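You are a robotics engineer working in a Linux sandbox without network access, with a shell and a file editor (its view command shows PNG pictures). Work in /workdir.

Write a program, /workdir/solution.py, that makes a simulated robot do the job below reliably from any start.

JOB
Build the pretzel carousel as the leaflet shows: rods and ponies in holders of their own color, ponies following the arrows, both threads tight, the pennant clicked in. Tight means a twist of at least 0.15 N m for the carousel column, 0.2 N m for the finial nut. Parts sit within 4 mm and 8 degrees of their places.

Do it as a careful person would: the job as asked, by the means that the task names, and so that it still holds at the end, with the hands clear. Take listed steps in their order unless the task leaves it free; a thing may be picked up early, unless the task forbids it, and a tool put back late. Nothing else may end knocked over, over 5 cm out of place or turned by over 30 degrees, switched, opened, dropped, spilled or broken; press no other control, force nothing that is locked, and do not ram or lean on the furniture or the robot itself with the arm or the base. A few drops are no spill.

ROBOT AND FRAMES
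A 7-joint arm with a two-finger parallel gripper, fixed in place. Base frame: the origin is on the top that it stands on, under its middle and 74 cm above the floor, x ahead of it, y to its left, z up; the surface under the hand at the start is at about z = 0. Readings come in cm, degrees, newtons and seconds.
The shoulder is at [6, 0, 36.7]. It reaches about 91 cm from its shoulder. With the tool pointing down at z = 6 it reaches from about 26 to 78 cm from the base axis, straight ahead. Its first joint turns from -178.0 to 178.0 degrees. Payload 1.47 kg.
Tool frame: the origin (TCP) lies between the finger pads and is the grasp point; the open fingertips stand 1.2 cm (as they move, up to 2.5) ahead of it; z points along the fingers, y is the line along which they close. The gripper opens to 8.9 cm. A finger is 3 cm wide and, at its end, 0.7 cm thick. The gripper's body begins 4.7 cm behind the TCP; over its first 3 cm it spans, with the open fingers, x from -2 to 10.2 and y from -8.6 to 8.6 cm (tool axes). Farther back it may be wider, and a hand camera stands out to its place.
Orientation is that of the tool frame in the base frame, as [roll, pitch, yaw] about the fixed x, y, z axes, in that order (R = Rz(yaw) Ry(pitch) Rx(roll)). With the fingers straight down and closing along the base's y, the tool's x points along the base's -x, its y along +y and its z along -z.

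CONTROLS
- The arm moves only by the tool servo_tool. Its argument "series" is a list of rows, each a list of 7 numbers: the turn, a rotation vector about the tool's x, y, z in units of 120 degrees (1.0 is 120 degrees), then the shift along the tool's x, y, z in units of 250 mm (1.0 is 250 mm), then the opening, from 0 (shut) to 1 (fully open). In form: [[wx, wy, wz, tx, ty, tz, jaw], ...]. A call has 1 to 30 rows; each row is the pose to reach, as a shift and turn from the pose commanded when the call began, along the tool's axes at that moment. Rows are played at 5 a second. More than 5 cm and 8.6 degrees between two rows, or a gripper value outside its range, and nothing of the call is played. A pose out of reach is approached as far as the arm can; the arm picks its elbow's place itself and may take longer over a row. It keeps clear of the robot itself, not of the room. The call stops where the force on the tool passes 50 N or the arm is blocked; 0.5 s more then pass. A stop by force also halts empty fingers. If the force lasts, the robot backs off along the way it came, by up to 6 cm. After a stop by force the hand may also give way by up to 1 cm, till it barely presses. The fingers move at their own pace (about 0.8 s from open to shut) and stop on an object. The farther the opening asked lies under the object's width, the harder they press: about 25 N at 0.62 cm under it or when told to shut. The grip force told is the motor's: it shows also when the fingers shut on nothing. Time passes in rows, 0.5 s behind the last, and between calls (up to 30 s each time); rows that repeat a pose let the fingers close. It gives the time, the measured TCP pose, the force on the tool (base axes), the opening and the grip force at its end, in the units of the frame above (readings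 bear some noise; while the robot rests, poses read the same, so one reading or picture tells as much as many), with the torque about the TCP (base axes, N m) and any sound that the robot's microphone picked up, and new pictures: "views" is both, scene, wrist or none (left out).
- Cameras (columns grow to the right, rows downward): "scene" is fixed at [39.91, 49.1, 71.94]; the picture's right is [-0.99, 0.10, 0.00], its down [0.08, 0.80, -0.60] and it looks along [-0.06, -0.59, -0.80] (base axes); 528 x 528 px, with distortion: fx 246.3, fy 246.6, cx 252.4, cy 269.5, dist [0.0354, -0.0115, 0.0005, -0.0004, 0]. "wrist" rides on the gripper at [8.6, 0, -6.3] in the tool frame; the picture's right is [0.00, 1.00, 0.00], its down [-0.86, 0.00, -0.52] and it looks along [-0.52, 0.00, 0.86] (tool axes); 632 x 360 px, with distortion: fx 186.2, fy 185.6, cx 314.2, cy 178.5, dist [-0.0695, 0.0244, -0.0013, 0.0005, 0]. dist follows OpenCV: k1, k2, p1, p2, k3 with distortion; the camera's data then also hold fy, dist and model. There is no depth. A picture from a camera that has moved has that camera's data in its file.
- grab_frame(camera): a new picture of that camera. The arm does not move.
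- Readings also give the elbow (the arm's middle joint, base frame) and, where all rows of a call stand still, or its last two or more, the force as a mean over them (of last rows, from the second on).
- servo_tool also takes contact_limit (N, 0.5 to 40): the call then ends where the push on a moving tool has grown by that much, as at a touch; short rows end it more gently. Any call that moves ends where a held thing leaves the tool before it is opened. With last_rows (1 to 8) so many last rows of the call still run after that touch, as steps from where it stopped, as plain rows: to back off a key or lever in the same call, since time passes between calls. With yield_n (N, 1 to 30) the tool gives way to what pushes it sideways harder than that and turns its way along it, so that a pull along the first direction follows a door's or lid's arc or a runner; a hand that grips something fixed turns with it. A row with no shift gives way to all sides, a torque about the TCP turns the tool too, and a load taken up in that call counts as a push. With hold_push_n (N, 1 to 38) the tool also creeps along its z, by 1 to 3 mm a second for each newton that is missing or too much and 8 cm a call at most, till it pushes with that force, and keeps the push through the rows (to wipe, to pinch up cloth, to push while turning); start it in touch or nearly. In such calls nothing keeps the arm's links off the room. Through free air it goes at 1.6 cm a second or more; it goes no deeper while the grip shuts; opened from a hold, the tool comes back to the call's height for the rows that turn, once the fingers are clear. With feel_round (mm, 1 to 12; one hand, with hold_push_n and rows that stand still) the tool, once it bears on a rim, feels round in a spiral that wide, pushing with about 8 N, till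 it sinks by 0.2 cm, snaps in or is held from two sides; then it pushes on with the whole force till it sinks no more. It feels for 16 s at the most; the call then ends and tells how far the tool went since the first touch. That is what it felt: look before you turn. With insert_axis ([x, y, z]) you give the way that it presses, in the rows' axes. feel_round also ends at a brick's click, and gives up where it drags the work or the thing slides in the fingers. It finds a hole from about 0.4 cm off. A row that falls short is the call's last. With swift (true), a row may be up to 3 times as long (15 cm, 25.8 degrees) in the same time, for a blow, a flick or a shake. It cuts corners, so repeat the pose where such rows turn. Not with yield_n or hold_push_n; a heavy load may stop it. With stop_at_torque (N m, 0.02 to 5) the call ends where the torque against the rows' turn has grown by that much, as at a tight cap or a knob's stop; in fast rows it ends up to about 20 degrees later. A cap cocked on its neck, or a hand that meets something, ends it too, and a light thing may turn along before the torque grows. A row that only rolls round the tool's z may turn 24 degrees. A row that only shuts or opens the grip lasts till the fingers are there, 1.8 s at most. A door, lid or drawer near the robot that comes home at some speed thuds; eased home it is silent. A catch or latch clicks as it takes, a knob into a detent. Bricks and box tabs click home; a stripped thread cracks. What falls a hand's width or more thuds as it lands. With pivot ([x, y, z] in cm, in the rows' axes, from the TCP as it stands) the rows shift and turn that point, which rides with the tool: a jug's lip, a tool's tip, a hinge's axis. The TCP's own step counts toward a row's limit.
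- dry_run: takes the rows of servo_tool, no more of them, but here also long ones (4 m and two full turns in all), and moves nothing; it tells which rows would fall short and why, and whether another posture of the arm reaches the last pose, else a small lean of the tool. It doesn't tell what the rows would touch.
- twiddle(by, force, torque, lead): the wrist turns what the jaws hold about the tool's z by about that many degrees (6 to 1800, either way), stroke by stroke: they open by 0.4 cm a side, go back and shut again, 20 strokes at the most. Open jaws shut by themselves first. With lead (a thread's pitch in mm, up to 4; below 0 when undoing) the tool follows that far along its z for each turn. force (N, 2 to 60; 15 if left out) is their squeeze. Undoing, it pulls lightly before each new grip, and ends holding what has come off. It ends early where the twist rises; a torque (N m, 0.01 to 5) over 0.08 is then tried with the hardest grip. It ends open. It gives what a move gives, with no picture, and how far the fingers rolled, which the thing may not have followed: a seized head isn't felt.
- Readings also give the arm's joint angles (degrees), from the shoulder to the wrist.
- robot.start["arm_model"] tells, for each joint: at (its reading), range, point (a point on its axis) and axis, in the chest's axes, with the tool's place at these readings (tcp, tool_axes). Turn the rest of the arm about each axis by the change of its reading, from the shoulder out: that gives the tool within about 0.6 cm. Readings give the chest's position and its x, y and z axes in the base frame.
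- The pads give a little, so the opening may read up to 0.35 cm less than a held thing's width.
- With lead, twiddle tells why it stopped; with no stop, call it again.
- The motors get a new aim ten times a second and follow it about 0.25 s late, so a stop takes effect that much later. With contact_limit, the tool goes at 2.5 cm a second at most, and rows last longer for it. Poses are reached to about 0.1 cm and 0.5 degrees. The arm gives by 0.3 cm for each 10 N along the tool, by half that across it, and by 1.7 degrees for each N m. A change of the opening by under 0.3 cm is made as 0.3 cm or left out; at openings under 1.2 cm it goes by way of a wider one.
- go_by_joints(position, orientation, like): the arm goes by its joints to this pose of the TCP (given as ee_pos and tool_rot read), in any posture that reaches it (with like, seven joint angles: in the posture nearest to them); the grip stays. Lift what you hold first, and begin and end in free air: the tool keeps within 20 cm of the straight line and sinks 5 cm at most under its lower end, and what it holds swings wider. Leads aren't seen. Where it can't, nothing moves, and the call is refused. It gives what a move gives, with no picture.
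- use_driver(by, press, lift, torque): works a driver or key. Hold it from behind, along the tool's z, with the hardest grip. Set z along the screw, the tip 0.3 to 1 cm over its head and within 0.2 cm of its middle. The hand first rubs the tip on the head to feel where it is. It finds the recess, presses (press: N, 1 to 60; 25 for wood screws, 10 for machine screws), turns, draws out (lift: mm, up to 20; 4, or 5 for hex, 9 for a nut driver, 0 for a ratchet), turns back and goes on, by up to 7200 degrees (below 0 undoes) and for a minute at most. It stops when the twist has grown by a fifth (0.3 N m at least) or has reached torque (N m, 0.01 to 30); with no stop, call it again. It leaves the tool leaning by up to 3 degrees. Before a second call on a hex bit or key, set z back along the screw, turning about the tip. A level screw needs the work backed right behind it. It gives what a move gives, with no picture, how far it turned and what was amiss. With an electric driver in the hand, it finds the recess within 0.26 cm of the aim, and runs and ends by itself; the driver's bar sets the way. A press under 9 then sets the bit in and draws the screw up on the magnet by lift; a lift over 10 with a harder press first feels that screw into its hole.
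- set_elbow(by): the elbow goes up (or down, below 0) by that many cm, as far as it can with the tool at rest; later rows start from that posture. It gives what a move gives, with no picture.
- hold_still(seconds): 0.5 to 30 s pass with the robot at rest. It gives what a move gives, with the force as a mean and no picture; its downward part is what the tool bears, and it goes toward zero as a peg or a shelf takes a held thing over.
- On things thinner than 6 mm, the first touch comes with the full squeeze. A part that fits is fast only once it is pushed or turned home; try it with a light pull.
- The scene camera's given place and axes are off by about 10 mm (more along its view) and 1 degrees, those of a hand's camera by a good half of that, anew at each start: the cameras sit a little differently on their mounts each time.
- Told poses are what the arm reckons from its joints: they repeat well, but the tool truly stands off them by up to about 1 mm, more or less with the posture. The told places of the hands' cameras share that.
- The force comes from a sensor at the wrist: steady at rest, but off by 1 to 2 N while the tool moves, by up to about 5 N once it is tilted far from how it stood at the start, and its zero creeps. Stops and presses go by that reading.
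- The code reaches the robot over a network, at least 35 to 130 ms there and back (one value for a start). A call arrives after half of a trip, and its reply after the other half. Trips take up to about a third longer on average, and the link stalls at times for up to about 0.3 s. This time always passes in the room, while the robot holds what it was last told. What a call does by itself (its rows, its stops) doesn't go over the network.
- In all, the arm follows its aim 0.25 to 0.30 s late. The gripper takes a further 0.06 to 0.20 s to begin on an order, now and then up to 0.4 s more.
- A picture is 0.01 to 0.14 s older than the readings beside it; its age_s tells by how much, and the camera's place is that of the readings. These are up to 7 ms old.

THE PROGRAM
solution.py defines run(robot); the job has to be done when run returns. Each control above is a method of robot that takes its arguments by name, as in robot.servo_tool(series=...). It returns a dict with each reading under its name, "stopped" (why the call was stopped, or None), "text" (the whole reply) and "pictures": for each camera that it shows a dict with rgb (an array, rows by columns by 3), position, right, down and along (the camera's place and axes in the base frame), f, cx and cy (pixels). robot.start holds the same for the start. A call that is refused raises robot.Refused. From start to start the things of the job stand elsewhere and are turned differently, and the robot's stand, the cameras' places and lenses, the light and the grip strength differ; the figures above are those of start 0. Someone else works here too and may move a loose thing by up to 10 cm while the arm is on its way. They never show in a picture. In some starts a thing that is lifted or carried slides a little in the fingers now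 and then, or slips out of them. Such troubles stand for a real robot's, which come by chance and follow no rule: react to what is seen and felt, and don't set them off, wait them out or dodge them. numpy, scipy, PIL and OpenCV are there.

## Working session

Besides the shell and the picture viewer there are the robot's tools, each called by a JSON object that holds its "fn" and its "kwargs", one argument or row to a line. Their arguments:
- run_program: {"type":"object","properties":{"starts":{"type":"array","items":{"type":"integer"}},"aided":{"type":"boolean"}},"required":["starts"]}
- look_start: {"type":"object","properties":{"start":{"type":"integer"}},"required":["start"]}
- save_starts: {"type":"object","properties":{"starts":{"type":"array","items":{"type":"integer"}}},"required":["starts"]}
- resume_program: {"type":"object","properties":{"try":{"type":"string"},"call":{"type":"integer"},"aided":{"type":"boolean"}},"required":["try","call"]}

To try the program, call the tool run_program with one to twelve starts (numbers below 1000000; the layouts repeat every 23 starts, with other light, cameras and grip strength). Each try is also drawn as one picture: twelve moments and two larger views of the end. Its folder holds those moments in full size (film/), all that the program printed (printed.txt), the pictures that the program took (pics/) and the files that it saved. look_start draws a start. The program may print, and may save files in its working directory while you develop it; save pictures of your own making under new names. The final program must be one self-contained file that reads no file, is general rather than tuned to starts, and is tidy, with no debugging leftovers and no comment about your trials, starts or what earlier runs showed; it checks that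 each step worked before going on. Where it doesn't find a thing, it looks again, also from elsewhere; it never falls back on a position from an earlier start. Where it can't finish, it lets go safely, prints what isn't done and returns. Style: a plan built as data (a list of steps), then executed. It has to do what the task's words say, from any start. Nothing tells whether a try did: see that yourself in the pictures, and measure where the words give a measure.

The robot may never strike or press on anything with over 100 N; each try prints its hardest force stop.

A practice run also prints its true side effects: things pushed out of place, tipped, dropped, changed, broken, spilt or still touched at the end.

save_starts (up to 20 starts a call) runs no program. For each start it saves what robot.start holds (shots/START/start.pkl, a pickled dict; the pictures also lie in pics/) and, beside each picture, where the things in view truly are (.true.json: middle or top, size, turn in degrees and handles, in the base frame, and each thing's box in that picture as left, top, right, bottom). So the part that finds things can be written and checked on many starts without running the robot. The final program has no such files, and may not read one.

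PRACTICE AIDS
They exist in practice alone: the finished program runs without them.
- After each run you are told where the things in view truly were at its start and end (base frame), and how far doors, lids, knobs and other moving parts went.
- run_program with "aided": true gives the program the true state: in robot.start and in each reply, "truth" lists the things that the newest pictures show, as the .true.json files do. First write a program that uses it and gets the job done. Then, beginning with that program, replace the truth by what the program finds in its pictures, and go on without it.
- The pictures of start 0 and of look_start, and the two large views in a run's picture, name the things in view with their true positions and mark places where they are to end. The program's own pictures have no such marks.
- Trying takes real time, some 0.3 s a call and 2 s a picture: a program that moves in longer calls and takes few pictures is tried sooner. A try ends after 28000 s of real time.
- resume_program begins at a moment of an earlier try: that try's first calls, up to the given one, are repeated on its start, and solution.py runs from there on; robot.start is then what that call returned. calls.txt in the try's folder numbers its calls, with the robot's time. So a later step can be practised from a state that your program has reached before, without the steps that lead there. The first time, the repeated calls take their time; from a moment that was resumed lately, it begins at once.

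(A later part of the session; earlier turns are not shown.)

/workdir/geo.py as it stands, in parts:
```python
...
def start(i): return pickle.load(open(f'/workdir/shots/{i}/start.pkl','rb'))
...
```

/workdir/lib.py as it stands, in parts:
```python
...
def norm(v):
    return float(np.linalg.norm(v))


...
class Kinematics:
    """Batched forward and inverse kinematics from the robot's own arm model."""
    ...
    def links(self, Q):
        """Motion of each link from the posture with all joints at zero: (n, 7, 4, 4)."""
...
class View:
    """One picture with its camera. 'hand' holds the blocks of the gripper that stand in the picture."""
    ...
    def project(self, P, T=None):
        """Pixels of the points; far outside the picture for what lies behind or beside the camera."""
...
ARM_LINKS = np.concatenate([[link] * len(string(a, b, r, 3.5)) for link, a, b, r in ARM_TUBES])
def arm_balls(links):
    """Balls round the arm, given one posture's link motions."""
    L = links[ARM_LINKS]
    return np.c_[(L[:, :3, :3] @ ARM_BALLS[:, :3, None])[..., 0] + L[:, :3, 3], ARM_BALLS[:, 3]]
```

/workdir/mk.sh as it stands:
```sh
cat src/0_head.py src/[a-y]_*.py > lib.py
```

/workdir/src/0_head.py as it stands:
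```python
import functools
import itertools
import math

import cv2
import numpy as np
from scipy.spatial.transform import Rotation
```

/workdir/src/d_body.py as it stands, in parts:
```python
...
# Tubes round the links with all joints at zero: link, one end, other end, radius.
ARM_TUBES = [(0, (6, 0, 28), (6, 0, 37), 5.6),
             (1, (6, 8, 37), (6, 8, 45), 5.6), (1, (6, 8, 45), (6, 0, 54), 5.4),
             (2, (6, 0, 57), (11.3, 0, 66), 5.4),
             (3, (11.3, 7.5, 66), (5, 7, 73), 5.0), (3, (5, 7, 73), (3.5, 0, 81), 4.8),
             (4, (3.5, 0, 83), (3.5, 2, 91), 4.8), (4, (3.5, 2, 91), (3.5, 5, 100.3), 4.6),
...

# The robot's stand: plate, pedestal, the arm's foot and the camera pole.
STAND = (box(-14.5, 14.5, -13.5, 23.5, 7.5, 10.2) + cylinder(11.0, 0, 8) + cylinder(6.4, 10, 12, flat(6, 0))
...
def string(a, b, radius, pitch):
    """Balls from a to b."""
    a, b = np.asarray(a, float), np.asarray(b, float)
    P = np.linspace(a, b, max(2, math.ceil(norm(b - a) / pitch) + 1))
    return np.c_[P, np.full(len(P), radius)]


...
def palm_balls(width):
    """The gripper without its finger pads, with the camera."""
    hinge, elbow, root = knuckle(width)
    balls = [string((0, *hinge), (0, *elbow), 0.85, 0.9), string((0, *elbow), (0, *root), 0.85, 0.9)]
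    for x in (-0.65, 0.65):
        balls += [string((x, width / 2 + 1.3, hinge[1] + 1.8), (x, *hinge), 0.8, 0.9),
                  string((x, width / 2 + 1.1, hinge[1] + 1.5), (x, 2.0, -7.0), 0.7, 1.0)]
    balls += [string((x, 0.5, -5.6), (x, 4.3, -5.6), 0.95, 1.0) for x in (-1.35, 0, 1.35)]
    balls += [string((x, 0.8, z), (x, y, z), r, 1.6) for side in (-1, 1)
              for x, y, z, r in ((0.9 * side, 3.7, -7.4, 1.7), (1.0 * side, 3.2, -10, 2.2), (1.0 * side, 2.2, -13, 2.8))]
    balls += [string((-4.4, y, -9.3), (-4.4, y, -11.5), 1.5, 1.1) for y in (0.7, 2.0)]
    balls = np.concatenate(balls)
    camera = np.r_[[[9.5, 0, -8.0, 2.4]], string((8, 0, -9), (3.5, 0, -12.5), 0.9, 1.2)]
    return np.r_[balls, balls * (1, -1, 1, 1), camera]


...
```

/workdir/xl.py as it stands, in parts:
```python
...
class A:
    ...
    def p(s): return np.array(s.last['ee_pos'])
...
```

```bash
cd /workdir && cat xl.py geo.py meas.py m7.py mont.py ov.py; nproc; free -g
```

```text
import sys; sys.path.insert(0,'/workdir')
import pickle
from lib import *
def P(*a):
    with open('log.txt','a') as f: print(*a,file=f)
def rpy(r): return Rotation.from_euler('xyz',r,degrees=True).as_matrix()
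SKIP=('time','ee_pos','tool_rot','contact_force','torque','gripper_width','gripper_force','joint angles','elbow','chest position','chest axes',"joints allow a turn about the tool's z of",'stops so far','mean force','hardest press of base, trunk or arm so far')
class A:
    def __init__(s,robot):
        import geo
        s.r=robot; s.last=robot.start; s.jaw=min(1,s.last['gripper_width']/8.9); s.K=Kinematics(robot.start if 'arm_model' in robot.start else geo.start(0))
    @property
    def p(s): return np.array(s.last['ee_pos'])
    @property
    def R(s): return rpy(s.last['tool_rot'])
    @property
    def T(s): return frame(s.p,s.R)
    def call(s,name,tag='',**k):
        l=s.last=getattr(s.r,name)(**k)
        P(name[:5],tag,'t',l['time'],l['ee_pos'],l['tool_rot'],'F',l['contact_force'],'T',l['torque'],'w',l['gripper_width'],l['gripper_force'],'q',[round(x) for x in l['joint angles']])
        t=[x for x in s.last['text'].split('\n') if x.split(':')[0] not in SKIP]
        if t: P('   ',[x.replace('the force on the tool changed by as much as was asked','TOUCH').split('; the commanded')[0] for x in t])
        return s.last
    def move(s,T,jaw=None,step=4.,hold=1,views='none',tag='',turn=8.,**k):
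        if jaw is not None: s.jaw=jaw
        while True:
            D=inv(s.T)@T; d=D[:3,3]; w=Rotation.from_matrix(D[:3,:3]).as_rotvec(degrees=True)
            n=int(max(1,np.ceil(np.linalg.norm(d)/step),np.ceil(np.linalg.norm(w)/turn)))
            m=min(n,30-hold)
            rows=[[*(w*i/n/120),*(d*i/n/25),s.jaw] for i in range(1,m+1)]
            rows+=[rows[-1]]*hold
            s.call('servo_tool',tag,series=[[float(x) for x in r] for r in rows],views=views if m==n else 'none',**k)
            if m==n or s.last['stopped']: return s.last
    def by(s,d,**k): return s.move(shifted(s.T,d),**k)
    def go(s,T,roll=0,tag=''):
        Q,ok=s.K.solve([T],roll)
        if not ok[0]: P('IK FAIL',T[:3,3])
        try:
            return s.call('go_by_joints',tag+' like %s'%np.round(Q[0]),position=[float(x) for x in T[:3,3]],orientation=[float(x) for x in Rotation.from_matrix(T[:3,:3]).as_euler('xyz',degrees=True)],like=[float(x) for x in Q[0]])
        except s.r.Refused as e: P('REFUSED',e,Q)
    def grip(s,cm,n=1,**k):
        s.jaw=cm/8.9
        return s.call('servo_tool','grip',series=[[0,0,0,0,0,0,s.jaw]]*n,views='none',**k)
    def snap(s,name,cam='wrist'):
        r=s.r.grab_frame(camera=cam)
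        d=dict(r['pictures'][cam]); d['ee_pos']=s.last['ee_pos']; d['tool_rot']=s.last['tool_rot']; d['w']=s.last['gripper_width']; d['truth']=r.get('truth'); d['q']=s.last['joint angles']
        pickle.dump(d,open(name+'.pkl','wb'))
        return d
def campose(target,side,lean,dist):
    T=hand_pose((0,0,0),side,lean); R=T[:3,:3]
    T[:3,3]=np.array(target)-R@np.array([-0.5155,0,0.8569])*dist-R@np.array([8.6,0,-6.3])
    return T
def tr(a,name):
    r=a.r.grab_frame(camera='scene'); L=[t for t in r.get('truth',[]) if name in t['name']]
    for t in L: P('   TRUTH',t['name'],t['centre'],t['yaw'],t['tilt'],t['foot_top_z'])
    return L
def corner_pose(p,side,lean,w,inset=0.0):
    T=hand_pose(p,side,lean); return T@frame((-np.sign(lean)*(1.5-inset),0,-tip_reach(w)))
def tw(a,name):
    r=a.r.grab_frame(camera='wrist')
    for t in r.get('truth',[]):
        if name in t['name']: P('   TRUTH',t['name'],t['centre'],t['yaw'],t['tilt'],t['foot_top_z'])
import numpy as np, cv2, pickle, json
def Kd(p):
    return np.array([[p['f'],0,p['cx']],[0,p.get('fy',p['f']),p['cy']],[0,0,1.]]), np.array(p['dist'],float)
def Rc(p): return np.array([p['right'],p['down'],p['along']],float).T
def rays(p,uv):
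    K,d=Kd(p); uv=np.array(uv,float).reshape(-1,1,2)
    n=cv2.undistortPointsIter(uv,K,d,None,None,(3,30,1e-7)).reshape(-1,2)
    r=np.c_[n,np.ones(len(n))]@Rc(p).T
    return r/np.linalg.norm(r,axis=1,keepdims=True)
def onz(p,uv,z):
    r=rays(p,uv); c=np.array(p['position'],float)
    return c+r*((z-c[2])/r[:,2])[:,None]
def proj(p,X):
    X=np.array(X,float); sh=X.shape
    q=(X.reshape(-1,3)-np.array(p['position']))@Rc(p)
    x=q[:,0]/q[:,2]; y=q[:,1]/q[:,2]; k1,k2,p1,p2,k3=p['dist']; r2=x*x+y*y
    g=1+k1*r2+k2*r2**2+k3*r2**3
    u=x*g+2*p1*x*y+p2*(r2+2*x*x); v=y*g+p1*(r2+2*y*y)+2*p2*x*y
    return np.c_[u*p['f']+p['cx'],v*p.get('fy',p['f'])+p['cy']].reshape(sh[:-1]+(2,))
def tri(obs):
    A=np.zeros((3,3)); b=np.zeros(3)
    for p,uv in obs:
        r=rays(p,uv)[0]; M=np.eye(3)-np.outer(r,r); A+=M; b+=M@np.array(p['position'])
    return np.linalg.solve(A,b)
def start(i): return pickle.load(open(f'/workdir/shots/{i}/start.pkl','rb'))
def truth(i):
    T={}
    for c in ('scene','wrist'):
        for t in json.load(open(f'/workdir/shots/{i}/pics/000_{c}.true.json'))['things']:
            T[(t['name'],tuple(t['centre']))]=t
    return list(T.values())
def ortho(p,x0,x1,y0,y1,z,s):
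    xs=np.arange(x0,x1,s); ys=np.arange(y1,y0,-s)
    X,Y=np.meshgrid(xs,ys); P=np.dstack([X,Y,np.full_like(X,z)])
    uv=proj(p,P).astype(np.float32)
    q=(P-np.array(p['position']))@Rc(p)
    bad=(q[...,2]<1)|(np.hypot(q[...,0],q[...,1])>2.2*q[...,2])
    uv[bad]=-10
    return cv2.remap(p['rgb'],uv[...,0],uv[...,1],cv2.INTER_CUBIC)
def load(run,n):
    import glob
    return pickle.load(open(glob.glob(f'/workdir/runs/{run}*/{n}.pkl')[0],'rb'))
def plane(p,o,u,v,u0,u1,v0,v1,s,grid=1.0,label=''):
    U,V=np.meshgrid(np.arange(u0,u1,s),np.arange(v1,v0,-s))
    uv=proj(p,np.array(o,float)+U[...,None]*np.array(u,float)+V[...,None]*np.array(v,float)).astype(np.float32)
    im=cv2.remap(p['rgb'],uv[...,0],uv[...,1],cv2.INTER_CUBIC)[:,:,::-1].copy()
    if grid:
        g=im.copy()
        for a in np.arange(np.ceil(u0/grid)*grid,u1,grid):
            x=int(round((a-u0)/s)); cv2.line(g,(x,0),(x,len(im)),(0,255,0) if a else (0,0,255),1); cv2.putText(im,'%g'%a,(x+2,12),0,0.4,(255,255,255),1)
        for a in np.arange(np.ceil(v0/grid)*grid,v1,grid):
            y=int(round((v1-a)/s)); cv2.line(g,(0,y),(im.shape[1],y),(0,255,0) if a else (0,0,255),1); cv2.putText(im,'%g'%a,(2,y-2),0,0.4,(255,255,255),1)
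        im=cv2.addWeighted(im,0.7,g,0.3,0)
    cv2.putText(im,label,(30,30),0,0.6,(0,255,255),1)
    return im
from xl import *
import geo
np.set_printoptions(precision=3,suppress=True,linewidth=170)
def outline(solids,T,view):
    out=[]
    for s in solids:
        W=T@s.T; r=s.outline(apply(inv(W),view.eye))
        out.append(np.c_[apply(W,r[:,:3]),r[:,3:6]@W[:3,:3].T,r[:,6:9]@W[:3,:3].T])
    return np.concatenate(out)
def normals(view,r):
    uv=view.project(r[:,:3]); t=view.project(r[:,:3]+0.01*r[:,3:6]/np.linalg.norm(r[:,3:6],axis=1,keepdims=True))-uv
    t/=np.linalg.norm(t,axis=1,keepdims=True)+1e-12
    n=np.c_[-t[:,1],t[:,0]]; n*=np.sign(((view.project(r[:,:3]+0.01*r[:,6:9])-uv)*n).sum(1))[:,None]
    return uv,n
def find(view,uv,n,R):
    ts=np.arange(-R-1,R+1.01,0.25)
    pr=sample(view.smooth,uv[:,None]+n[:,None]*ts[None,:,None])
    g=np.linalg.norm(pr[:,8:]-pr[:,:-8],axis=2); t=ts[4:-4]
    k=np.argmax(g*np.exp(-0.5*(t/R)**2),axis=1); 
    i=np.arange(len(k))
    for _ in range(4):
        k=np.clip(k,1,len(t)-2); k=k+(g[i,k+1]>g[i,k]).astype(int)-(g[i,k-1]>g[i,k]).astype(int)
    ok=(k>1)&(k<len(t)-2); k=np.clip(k,2,len(t)-3)
    a,b,c=g[i,k-2],g[i,k],g[i,k+2]
    d=t[k]+0.5*np.clip(0.5*(a-c)/np.minimum(a-2*b+c,-1e-6),-1,1)
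    return d,ok&(b>18)
FING=box(-1.9,1.9,4.2,9,-8,1.5)+box(-1.9,1.9,-9,-4.2,-8,1.5)+box(-3,3,-6,6,-15,-4.5)
def mkview(run,n,mount=np.eye(4)):
    p=geo.load(run,n); T=frame(p['ee_pos'],rpy(p['tool_rot'])); v=View(p,FING.moved(T),mount); v.tool=T; v.pic=p; return v
def mountT(x): return frame(x[:3],Rotation.from_rotvec(x[3:6],degrees=True).as_matrix())
def fit(views,model,x0,sig,rounds=(5,3,2,1.5,1.5),cam=None,verbose=True,draw=None):
    # model(x)->(solids,T,blocks); cam(x)->mount
    x=np.array(x0,float); x0=x.copy(); sig=np.array(sig,float)
    def setcam(x):
        if cam:
            for v in views: v.T=v.told@cam(x)
    for R in rounds:
        setcam(x); S,T,B=model(x); A=[];b=[];per=[];dr=[]
        for v in views:
            r=outline(S,T,v); uv,n=normals(v,r)
            P=r[:,:3]+0.1*r[:,6:9]/np.linalg.norm(r[:,6:9],axis=1,keepdims=True)
            ok=v.inside(uv)&~v.hand.hides(v.eye,r[:,:3],0.1)&~B.moved(T).hides(v.eye,r[:,:3],-0.04)&(r[:,2]>-0.1)
            d,g=find(v,uv,n,R); g&=ok
            J=np.zeros((len(r),len(x)))
            for j in range(len(x)):
                y=x.copy(); y[j]+=1e-5
                if cam: v.T=v.told@cam(y)
                S2,T2,_=model(y); r2=outline(S2,T2,v)
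                if len(r2)==len(r): J[:,j]=((v.project(r2[:,:3])-uv)*n).sum(1)/1e-5
                if cam: v.T=v.told@cam(x)
            A.append(J[g]); b.append(d[g]); per.append((g.sum(),ok.sum(),np.median(np.abs(d[g])) if g.any() else 0)); dr.append((uv[ok],uv[g]+n[g]*d[g,None]))
        A=np.concatenate(A); b=np.concatenate(b); dx=np.zeros(len(x))
        for it in range(12):
            res=b-A@dx; s=max(0.3,R/2*0.7**it); w=1/(1+(res/s)**2)**2
            H=(A.T*w)@A/0.5**2+np.diag(1/sig**2)
            dx=np.linalg.solve(H,(A.T*w)@b/0.5**2-(x-x0)/sig**2)
        x+=dx
    setcam(x)
    if verbose: print(' '.join('%d/%d:%.2f'%p for p in per)); print('x',x); print('sd',np.sqrt(np.diag(np.linalg.inv(H))))
    if draw:
        ims=[]
        for v,(a,c) in zip(views,dr):
            if not len(a): continue
            m=(a.min(0)+a.max(0))/2; h=np.ptp(a,axis=0).max()/2+8; k=draw/2/h
            M=np.array([[k,0,draw/2-k*m[0]],[0,k,draw/2-k*m[1]]])
            im=cv2.warpAffine(v.rgb.astype(np.uint8)[:,:,::-1],M,(draw,draw),flags=cv2.INTER_CUBIC)
            for q in a: cv2.circle(im,tuple(np.round((M@[*q,1])*16).astype(int)),20,(0,0,255),-1,cv2.LINE_AA,4)
            ims.append(im)
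        c=max(1,1600//draw)
        while len(ims)>c and len(ims)%c: ims.append(ims[0]*0)
        cv2.imwrite('v/a.png',np.vstack([np.hstack(ims[i:i+c]) for i in range(0,len(ims),c)]))
    return x
def base_model(d):
    top,R,zs,rs,sx,sy,ix,iy,zc,rc,ro,ri,ra,al,aw,hw,hl,a0=d
    S=[Lathe('brown',[(R,0),(R,top),(0,top)],pitch=0.8)]; B=cylinder(R,0,top)+cylinder(0.4,top,top+1.3)
    for k in range(6):
        T=flat(0,0,60*k)@flat(rs,0,90)
        S+=[Prism('c',rectangle(sx,sy),top,zs,T),Prism('c',rectangle(ix,iy)[::-1],top,zs,T)]; B+=box(-sx,sx,-sy,sy,top,zs,T)
        T=flat(0,0,60*k+30)@flat(rc,0)
        S+=[Lathe('c',[(ro,top),(ro,zc),(ri,zc),(ri-0.25,top)],T)]; B+=cylinder(ro,top,zc,T)
        T=flat(0,0,60*k+30)@flat(ra,0,90)
        S+=[Prism('w',[(a0,-aw),(hl,-aw),(hl,-hw),(al,0),(hl,hw),(hl,aw),(a0,aw)],top,top,T,0.25)]
    return S,B
D0=[2.6,9.2,3.7,7.6,1.42,0.75,1.05,0.4,4.2,4.0,1.1,0.88,7.9,0.8,0.17,0.42,0.05,-0.8]
if __name__=='__main__':
    V=[mkview('007',f'c{k}') for k in range(9)]
    def model(x):
        S,B=base_model(x[10:] if len(x)>10 else D0); return S,flat(x[6],x[7],x[8],x[9]),B
    x=fit(V,model,[0]*6+[47.1,1.3,-136,0],[.5]*3+[.6]*3+[1,1,2,.05],(8,6,4,3),lambda x:mountT(x))
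    x=fit(V,model,list(x)+D0,[.5]*3+[.6]*3+[1,1,2,.001]+[.3]*18,(3,2,1.5,1.5),lambda x:mountT(x),draw=530)
    pickle.dump(x,open('cal007.pkl','wb'))
from meas import *
K=Kinematics(geo.start(0))
def draw(p,q,w,crop=None,sc=1,hand=True,stand=False):
    v=View(p); im=p['rgb'][:,:,::-1].copy(); im=cv2.resize(im,None,fx=sc,fy=sc,interpolation=cv2.INTER_CUBIC)
    L=K.links(np.array([q],float))[0]; T=L[6]@K.tool
    B=np.r_[arm_balls(L),moved_balls(T,np.r_[finger_balls(w),palm_balls(w)])]
    m=np.zeros(im.shape[:2],np.uint8)
    sph=np.random.default_rng(0).normal(size=(150,3)); sph/=np.linalg.norm(sph,axis=1,keepdims=True)
    for b in B:
        uv=v.project(b[:3]+b[3]*sph)
        if (uv<-900).any(): continue
        cv2.fillConvexPoly(m,cv2.convexHull(((uv+.5)*sc).astype(np.int32)),1)
    cs,_=cv2.findContours(m,cv2.RETR_LIST,cv2.CHAIN_APPROX_NONE); cv2.drawContours(im,cs,-1,(0,0,255),1)
    if stand:
        for T,s in zip(STAND.poses,STAND.sizes):
            for z in (-s[2],s[2]):
                P=[polar(s[3],a,z) for a in range(0,361,20)] if s[3] else [(x*s[0],y*s[1],z) for x,y in ((1,1),(1,-1),(-1,-1),(-1,1),(1,1))]
                uv=v.project(apply(T,P))
                if (uv>-900).all(): cv2.polylines(im,[((uv+.5)*sc).astype(np.int32)],False,(0,255,0),1)
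    if crop: c=(v.project(T[:3,3]-5*T[:3,2])*sc).astype(int); im=np.pad(im,((crop,crop),(crop,crop),(0,0)))[c[1]:c[1]+2*crop,c[0]:c[0]+2*crop]
    return im
ims=[]
for i in (1,13,17,14,4,20):
    s=geo.start(i); ims.append(draw(s['pictures']['scene'],s['joint angles'],8.9,stand=True))
g=[]
for n,w in (('g8.9',8.9),('g0.8',.8),('g_b',.8)):
    p=geo.load('007',n); p=dict(p); 
    p['position']=np.array(p['position'])-0.8*np.array(frame(p['ee_pos'],rpy(p['tool_rot']))[:3,1 if n!='g_b' else 0])
    g.append(draw(p,p['q'],w,264,2.5))
cv2.imwrite('v/a.png',np.vstack([np.hstack(ims[:3]),np.hstack(ims[3:]),np.hstack(g)]))
import sys,pickle,cv2,numpy as np,glob
# mont.py rundir scale cols crop names...
d=sys.argv[1]; sc=float(sys.argv[2]); cols=int(sys.argv[3]); crop=[int(x) for x in sys.argv[4].split(',')]
ims=[]
for n in sys.argv[5:]:
    try: im=pickle.load(open(f'{d}/{n}.pkl','rb'))['rgb'][:,:,::-1]
    except FileNotFoundError: im=cv2.imread(glob.glob(f'{d}/pics/{n}*.png')[0])
    im=im[crop[1]:crop[3],crop[0]:crop[2]]
    im=cv2.resize(im,None,fx=sc,fy=sc,interpolation=cv2.INTER_CUBIC)
    cv2.putText(im,n,(3,15),0,0.55,(0,255,255),1); ims.append(im)
while len(ims)%cols: ims.append(np.zeros_like(ims[0]))
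cv2.imwrite('v/a.png',np.vstack([np.hstack(ims[i:i+cols]) for i in range(0,len(ims),cols)]))
import geo,numpy as np,cv2
ims=[]
for i in range(23):
    s=geo.start(i); p=s['pictures']['scene']
    im=geo.ortho(p,-45,95,-75,75,0,0.45)[:,:,::-1].copy()
    def px(x,y): return (int((x+45)/0.45),int((75-y)/0.45))
    for r in (36,58,72): cv2.circle(im,px(6,0),int(r/0.45),(0,255,255),1)
    cv2.putText(im,str(i),(5,20),0,0.7,(0,0,255),2)
    ims.append(im)
    T=geo.truth(i)
    def f(n): 
        L=[t for t in T if n in t['name']]
        if not L: return '   -   '
        c=np.array([t['centre'] for t in L]); d=np.hypot(c[:,0]-6,c[:,1]); a=np.degrees(np.arctan2(c[:,1],c[:,0]-6))
        return '%s %2.0f..%2.0f@%4.0f'%(n[:4],d.min(),d.max(),a.mean()) if len(L)>1 else '%s %2.0f@%4.0f'%(n[:4],d[0],a[0])
    print(i,*[f(n) for n in ('base','column','guide','rod','pony','canopy')],sep=' | ')
ims.append(ims[0]*0)
cv2.imwrite('v/a.png',np.vstack([np.hstack(ims[i:i+6]) for i in range(0,24,6)]))
2
               total        used        free      shared  buff/cache   available
Mem:               3           0           3           0           0           3
Swap:              0           0           0
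```

```bash
cd /workdir && python - <<'E'
s=open('src/d_body.py').read()
s=s.replace("(3, (11.3, 7.5, 66), (5, 7, 73), 5.0), (3, (5, 7, 73), (3.5, 0, 81), 4.8)","(3, (11.3, -7.5, 66), (5, -7, 73), 5.0), (3, (5, -7, 73), (3.5, 0, 81), 4.8)")
open('src/d_body.py','w').write(s)
E
sh mk.sh && python m7.py && python -c "
import geo
for i in (1,13,17,14,4,20): print(i,geo.start(i)['joint angles'], geo.start(i)['chest position'])
"
```

```text
1 [78.5, -31.9, -70.2, 133.2, -33.9, 63.2, -151.7] [0.02, -0.02, 36.69]
13 [-98.5, -54.1, 74.8, 131.7, 53.4, 76.5, 129.3] [-0.0, -0.0, 36.69]
17 [60.4, 47.3, -91.5, 117.6, 50.3, 72.7, 128.4] [0.0, -0.02, 36.69]
14 [43.3, -26.2, 6.8, 149.2, 3.6, 56.9, -132.6] [-0.0, -0.0, 36.69]
4 [-64.0, -17.4, 4.6, 133.2, 1.5, 64.2, 119.7] [0.01, -0.0, 36.71]
20 [-102.5, -54.5, 72.1, 129.7, 51.9, 79.7, 125.5] [0.01, -0.01, 36.73]
```

View /workdir/v/a.png

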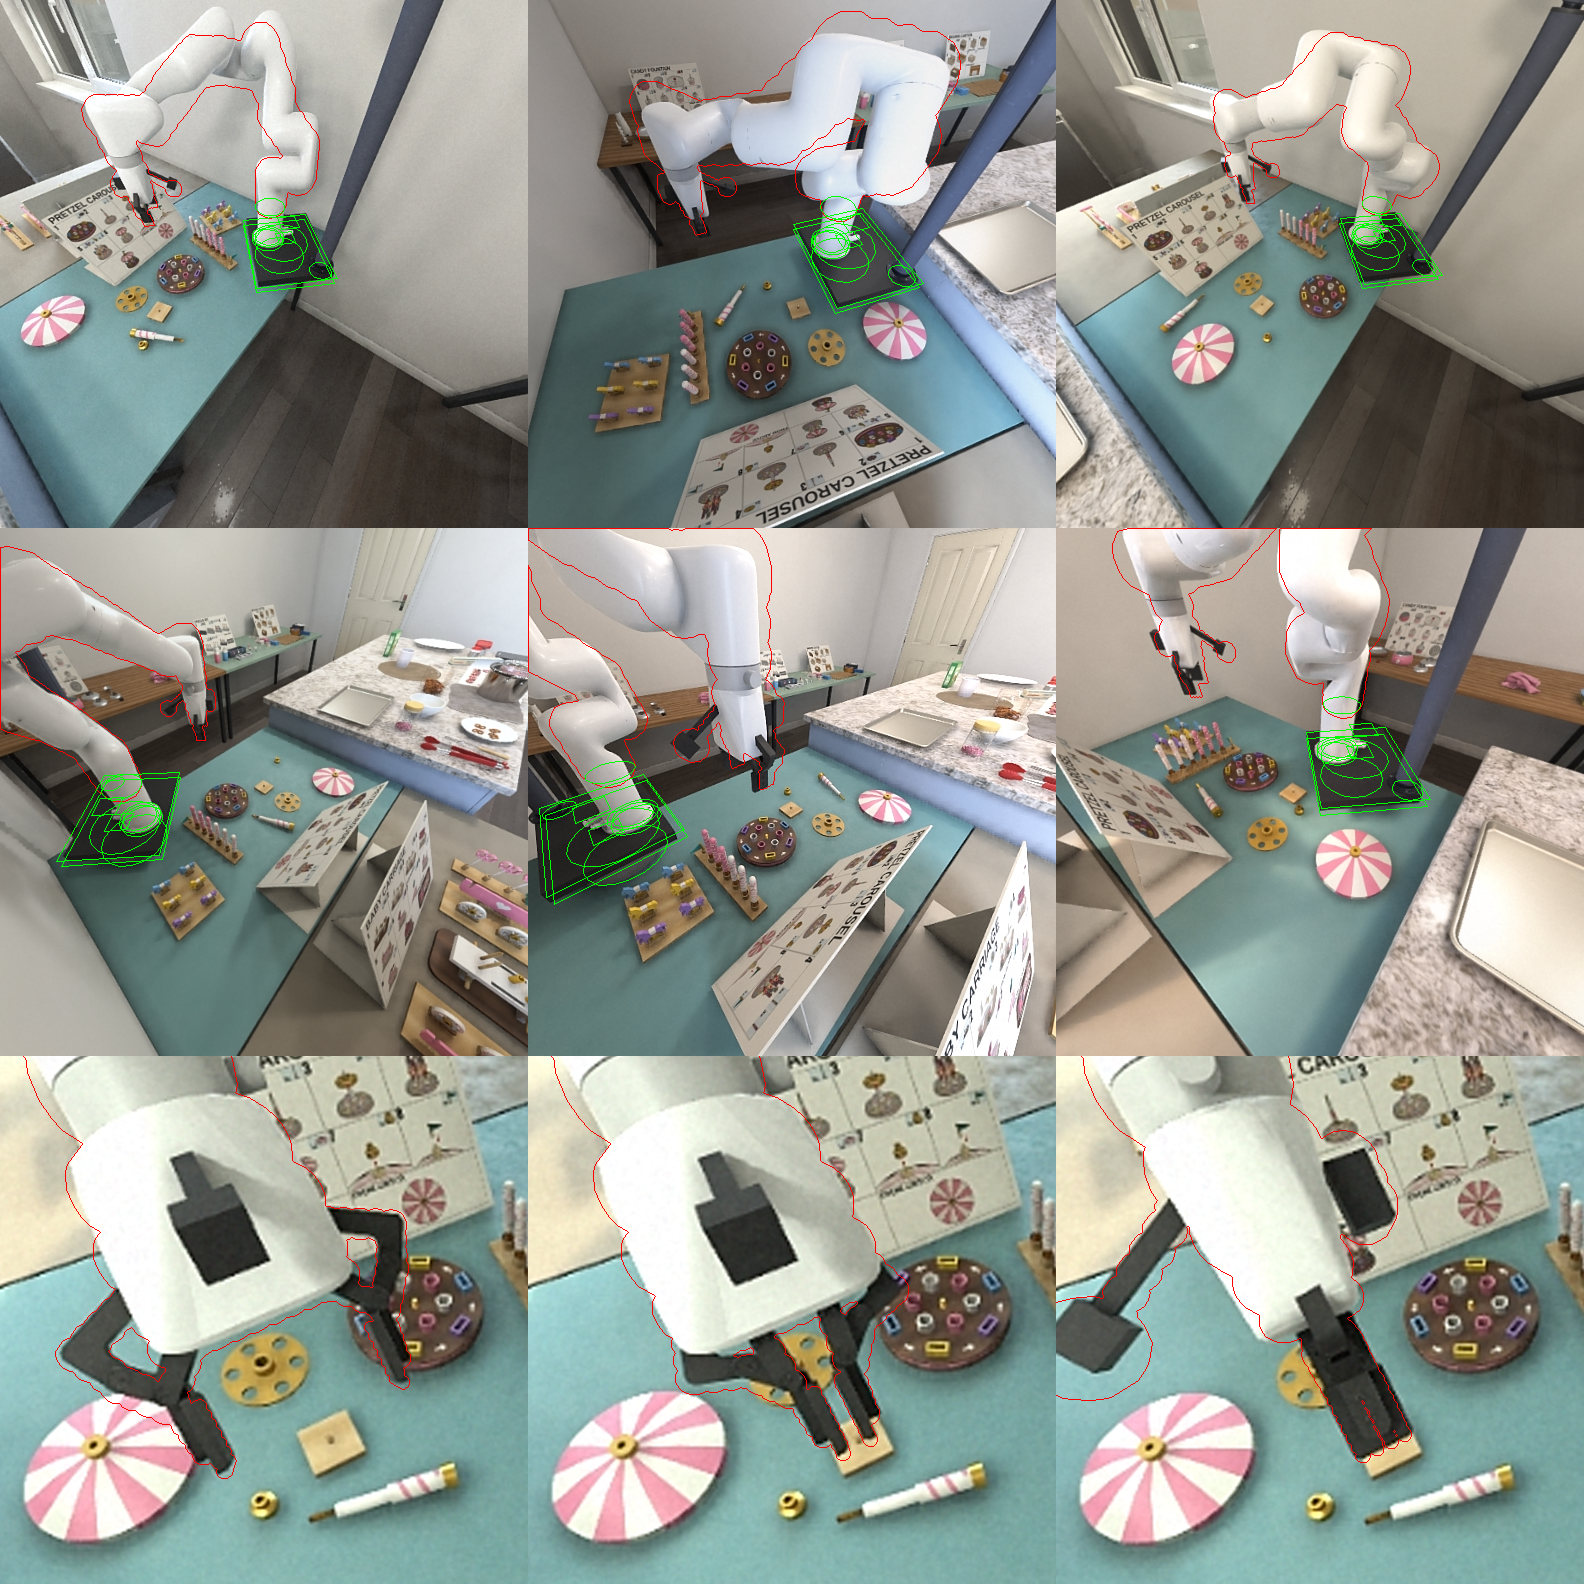

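```bash
cd /workdir && cat > m8.py <<'E'
from meas import *
import lib
K=Kinematics(geo.start(0))
COL=[(0,0,0),(255,0,0),(0,160,0),(0,0,255),(255,0,255),(0,160,255)]
def draw(i,sc=1.5):
    s=geo.start(i); p=s['pictures']['scene']; q=s['joint angles']
    v=View(p); im=cv2.resize(p['rgb'][:,:,::-1].copy(),None,fx=sc,fy=sc,interpolation=cv2.INTER_CUBIC)
    L=K.links(np.array([q],float))[0]
    B=arm_balls(L)
    sph=np.random.default_rng(0).normal(size=(150,3)); sph/=np.linalg.norm(sph,axis=1,keepdims=True)
    for l in range(1,6):
        m=np.zeros(im.shape[:2],np.uint8)
        for b in B[ARM_LINKS==l]:
            uv=v.project(b[:3]+b[3]*sph)
            if (uv<-900).any(): continue
            cv2.fillConvexPoly(m,cv2.convexHull(((uv+.5)*sc).astype(np.int32)),1)
        cs,_=cv2.findContours(m,cv2.RETR_LIST,cv2.CHAIN_APPROX_NONE); cv2.drawContours(im,cs,-1,COL[l],1)
    cv2.putText(im,str(i),(5,20),0,0.7,(0,0,255),2)
    return im[:480]
if __name__=='__main__':
    ims=[draw(int(i)) for i in sys.argv[1:]]
    cv2.imwrite('v/a.png',np.vstack([np.hstack(ims[k:k+2]) for k in range(0,len(ims),2)]))
E
python m8.py 1 13 17 20 5 9
```

```text
(no output)
```

View /workdir/v/a.png

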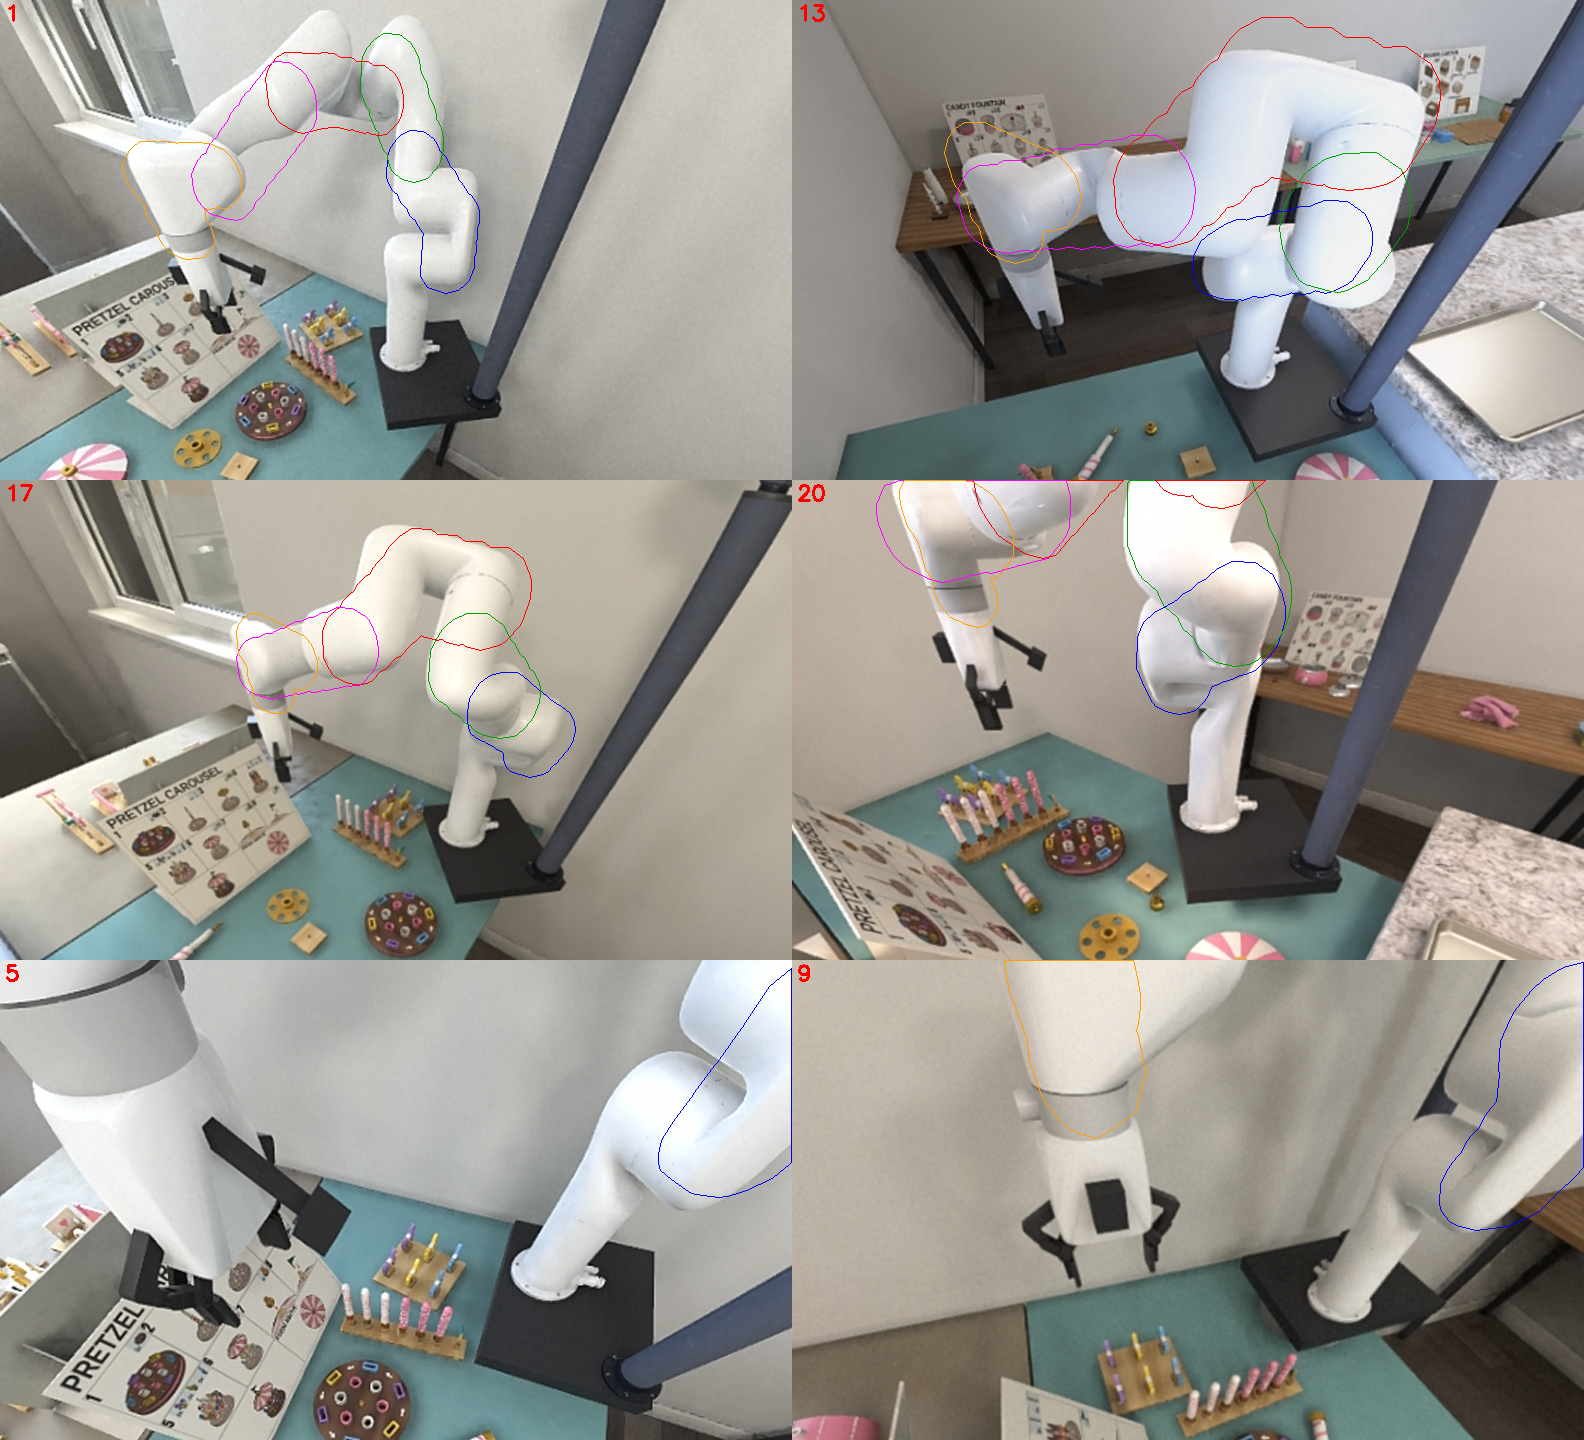

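```bash
cd /workdir && python - <<'E'
s=open('src/d_body.py').read()
a=s.index('ARM_TUBES = ['); b=s.index('# The robot\'s stand')
s=s[:a]+'''ARM_TUBES = [(0, (6, -1.5, 37), (6, 0, 28), 5.6),
             (1, (6, 8.5, 37), (6, 8.5, 49), 5.2), (1, (6, 8.5, 49), (6, -1.5, 49), 5.2),
             (2, (6, 0, 55), (11.3, 0, 66), 5.0), (2, (11.3, 3, 66), (11.3, -3, 66), 5.0),
             (3, (11.3, -6.5, 66), (3.5, -6.5, 76), 4.6), (3, (3.5, -6.5, 76), (3.5, 3, 76), 4.8),
             (4, (3.5, 0, 81), (3.5, 1, 88), 4.8), (4, (3.5, 1, 88), (3.5, 4, 100.3), 4.2),
             (5, (3.5, -1, 100.3), (-4.1, 0, 99), 4.4), (5, (-4.1, 0, 100), (-4.1, 0, 108), 4.2)]

'''+s[b:]
s=s.replace("camera = np.r_[[[9.5, 0, -8.0, 2.4]], string((8, 0, -9), (3.5, 0, -12.5), 0.9, 1.2)]","camera = np.r_[[[9.5, 0, -8.2, 2.5]], string((8, 0, -9.6), (3.5, 0, -13.2), 1.0, 1.2)]")
open('src/d_body.py','w').write(s)
E
sh mk.sh && python m8.py 1 13 17 20 5 14
```

```text
(no output)
```

View /workdir/v/a.png

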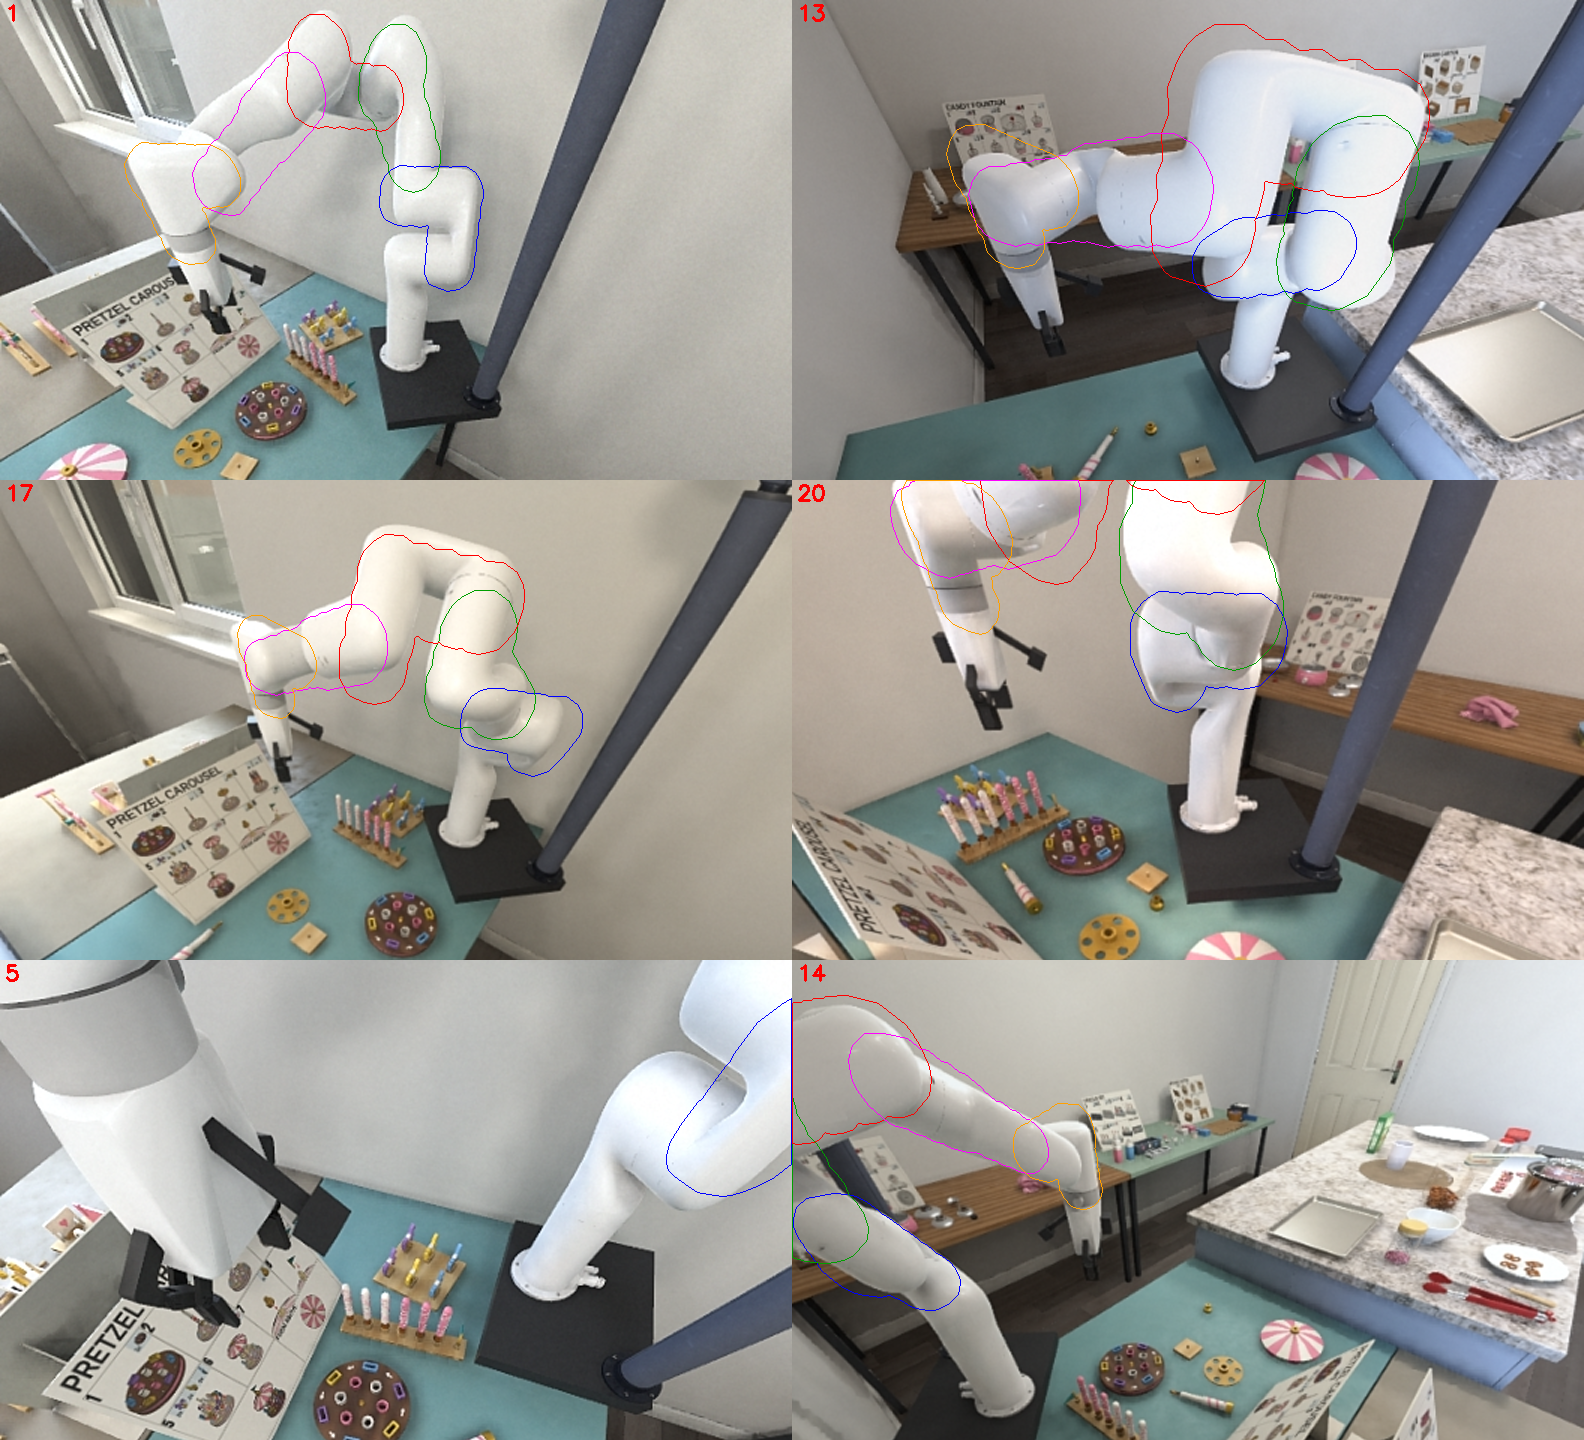

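```bash
cd /workdir && sed -i 's/(3, (11.3, -6.5, 66), (3.5, -6.5, 76), 4.6), (3, (3.5, -6.5, 76), (3.5, 3, 76), 4.8)/(3, (11.3, -6.5, 66), (3.5, -6.5, 75), 4.6), (3, (3.5, -6.5, 75), (3.5, 2.5, 75), 4.8)/' src/d_body.py && sh mk.sh && python ov.py
```

```text
0 | base 18@ -20 | colu 36@  78 | guid 29@  23 | rod 25..38@ -36 | pony 34..48@ -68 | cano 54@  37
1 | base 38@  11 | colu 54@  37 | guid 57@  16 | rod 19..57@  -8 | pony 26..39@ -52 | cano 81@  15
2 | base 34@  56 | colu 42@  73 | guid 35@  89 | rod 35..51@  46 | pony 53..67@  33 | cano 47@ 123
3 | base 38@ -70 | colu 51@ -57 | guid 54@ -78 | rod 22..54@ -52 | pony 11..23@   5 | cano 77@ -73
4 | base 39@ -42 | colu 71@ -17 | guid 61@ -34 | rod 25..61@ -61 | pony 20..33@ -93 | cano 84@ -29
5 | base 43@  54 | colu 39@  79 | guid 62@  65 | rod 23..62@  40 | pony 18..31@  -2 | cano 82@  69
6 | base 27@ -40 | colu 22@ -84 | guid 27@  14 | rod 27..50@ -43 | pony 47..61@ -62 | cano 43@  40
7 | base 36@ -73 | colu 49@ -43 | guid 67@ -57 | rod 18..67@ -56 | pony 14..29@   2 | cano 74@ -93
8 | base 42@  34 | colu 30@   8 | guid 31@  62 | rod 31..61@  28 | pony 67..77@  22 | cano 32@ 106
9 | base 40@ -46 | colu 32@ -32 | guid 60@ -38 | rod 22..60@ -61 | pony 38..50@ -91 | cano 76@ -25
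10 | base 43@  36 | colu 28@  17 | guid 30@  60 | rod 30..59@  28 | pony 66..76@  20 | cano 36@  97
11 | base 35@ -11 | colu 53@  32 | guid 50@   8 | rod 18..50@ -32 | pony 20..32@ -80 | cano 71@  18
12 | base 29@  22 | colu 17@   9 | guid 28@  61 | rod 28..47@   8 | pony 41..56@ -25 | cano 51@  87
13 | base 44@  39 | colu 39@   9 | guid 33@  65 | rod 33..60@  28 | pony 66..79@  20 | cano 32@ 105
14 | base 32@  28 | colu 46@   3 | guid 55@  14 | rod 17..55@  -7 | pony 23..36@ -55 | cano 80@  17
15 | base 27@  15 | colu 51@  14 | guid 39@  -9 | rod 19..39@ -32 | pony 20..34@ -79 | cano 70@  18
16 | base 25@  34 | colu 44@  89 | guid 44@  53 | rod 18..44@   0 | pony 22..35@ -47 | cano 64@  60
17 | base 30@  46 | colu 75@  16 | guid 51@  13 | rod 21..51@ -15 | pony 20..33@ -57 | cano 73@  30
18 | base 32@  -4 | colu 17@  17 | guid 48@  10 | rod 17..48@ -22 | pony 22..34@ -68 | cano 70@  18
19 | base 45@  54 | colu 34@  75 | guid 63@  63 | rod 26..63@  45 | pony 22..37@   4 | cano 82@  71
20 | base 28@  -7 | colu 42@  11 | guid 32@  46 | rod 32..54@  -4 | pony 56..65@ -24 | cano 34@  88
21 | base 41@   2 | colu 45@  37 | guid 59@  14 | rod 20..59@  -9 | pony 19..34@ -58 | cano 75@  25
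22 | base 34@  14 | colu 50@  34 | guid 60@  13 | rod 20..60@ -12 | pony 18..32@ -58 | cano 78@  20
```

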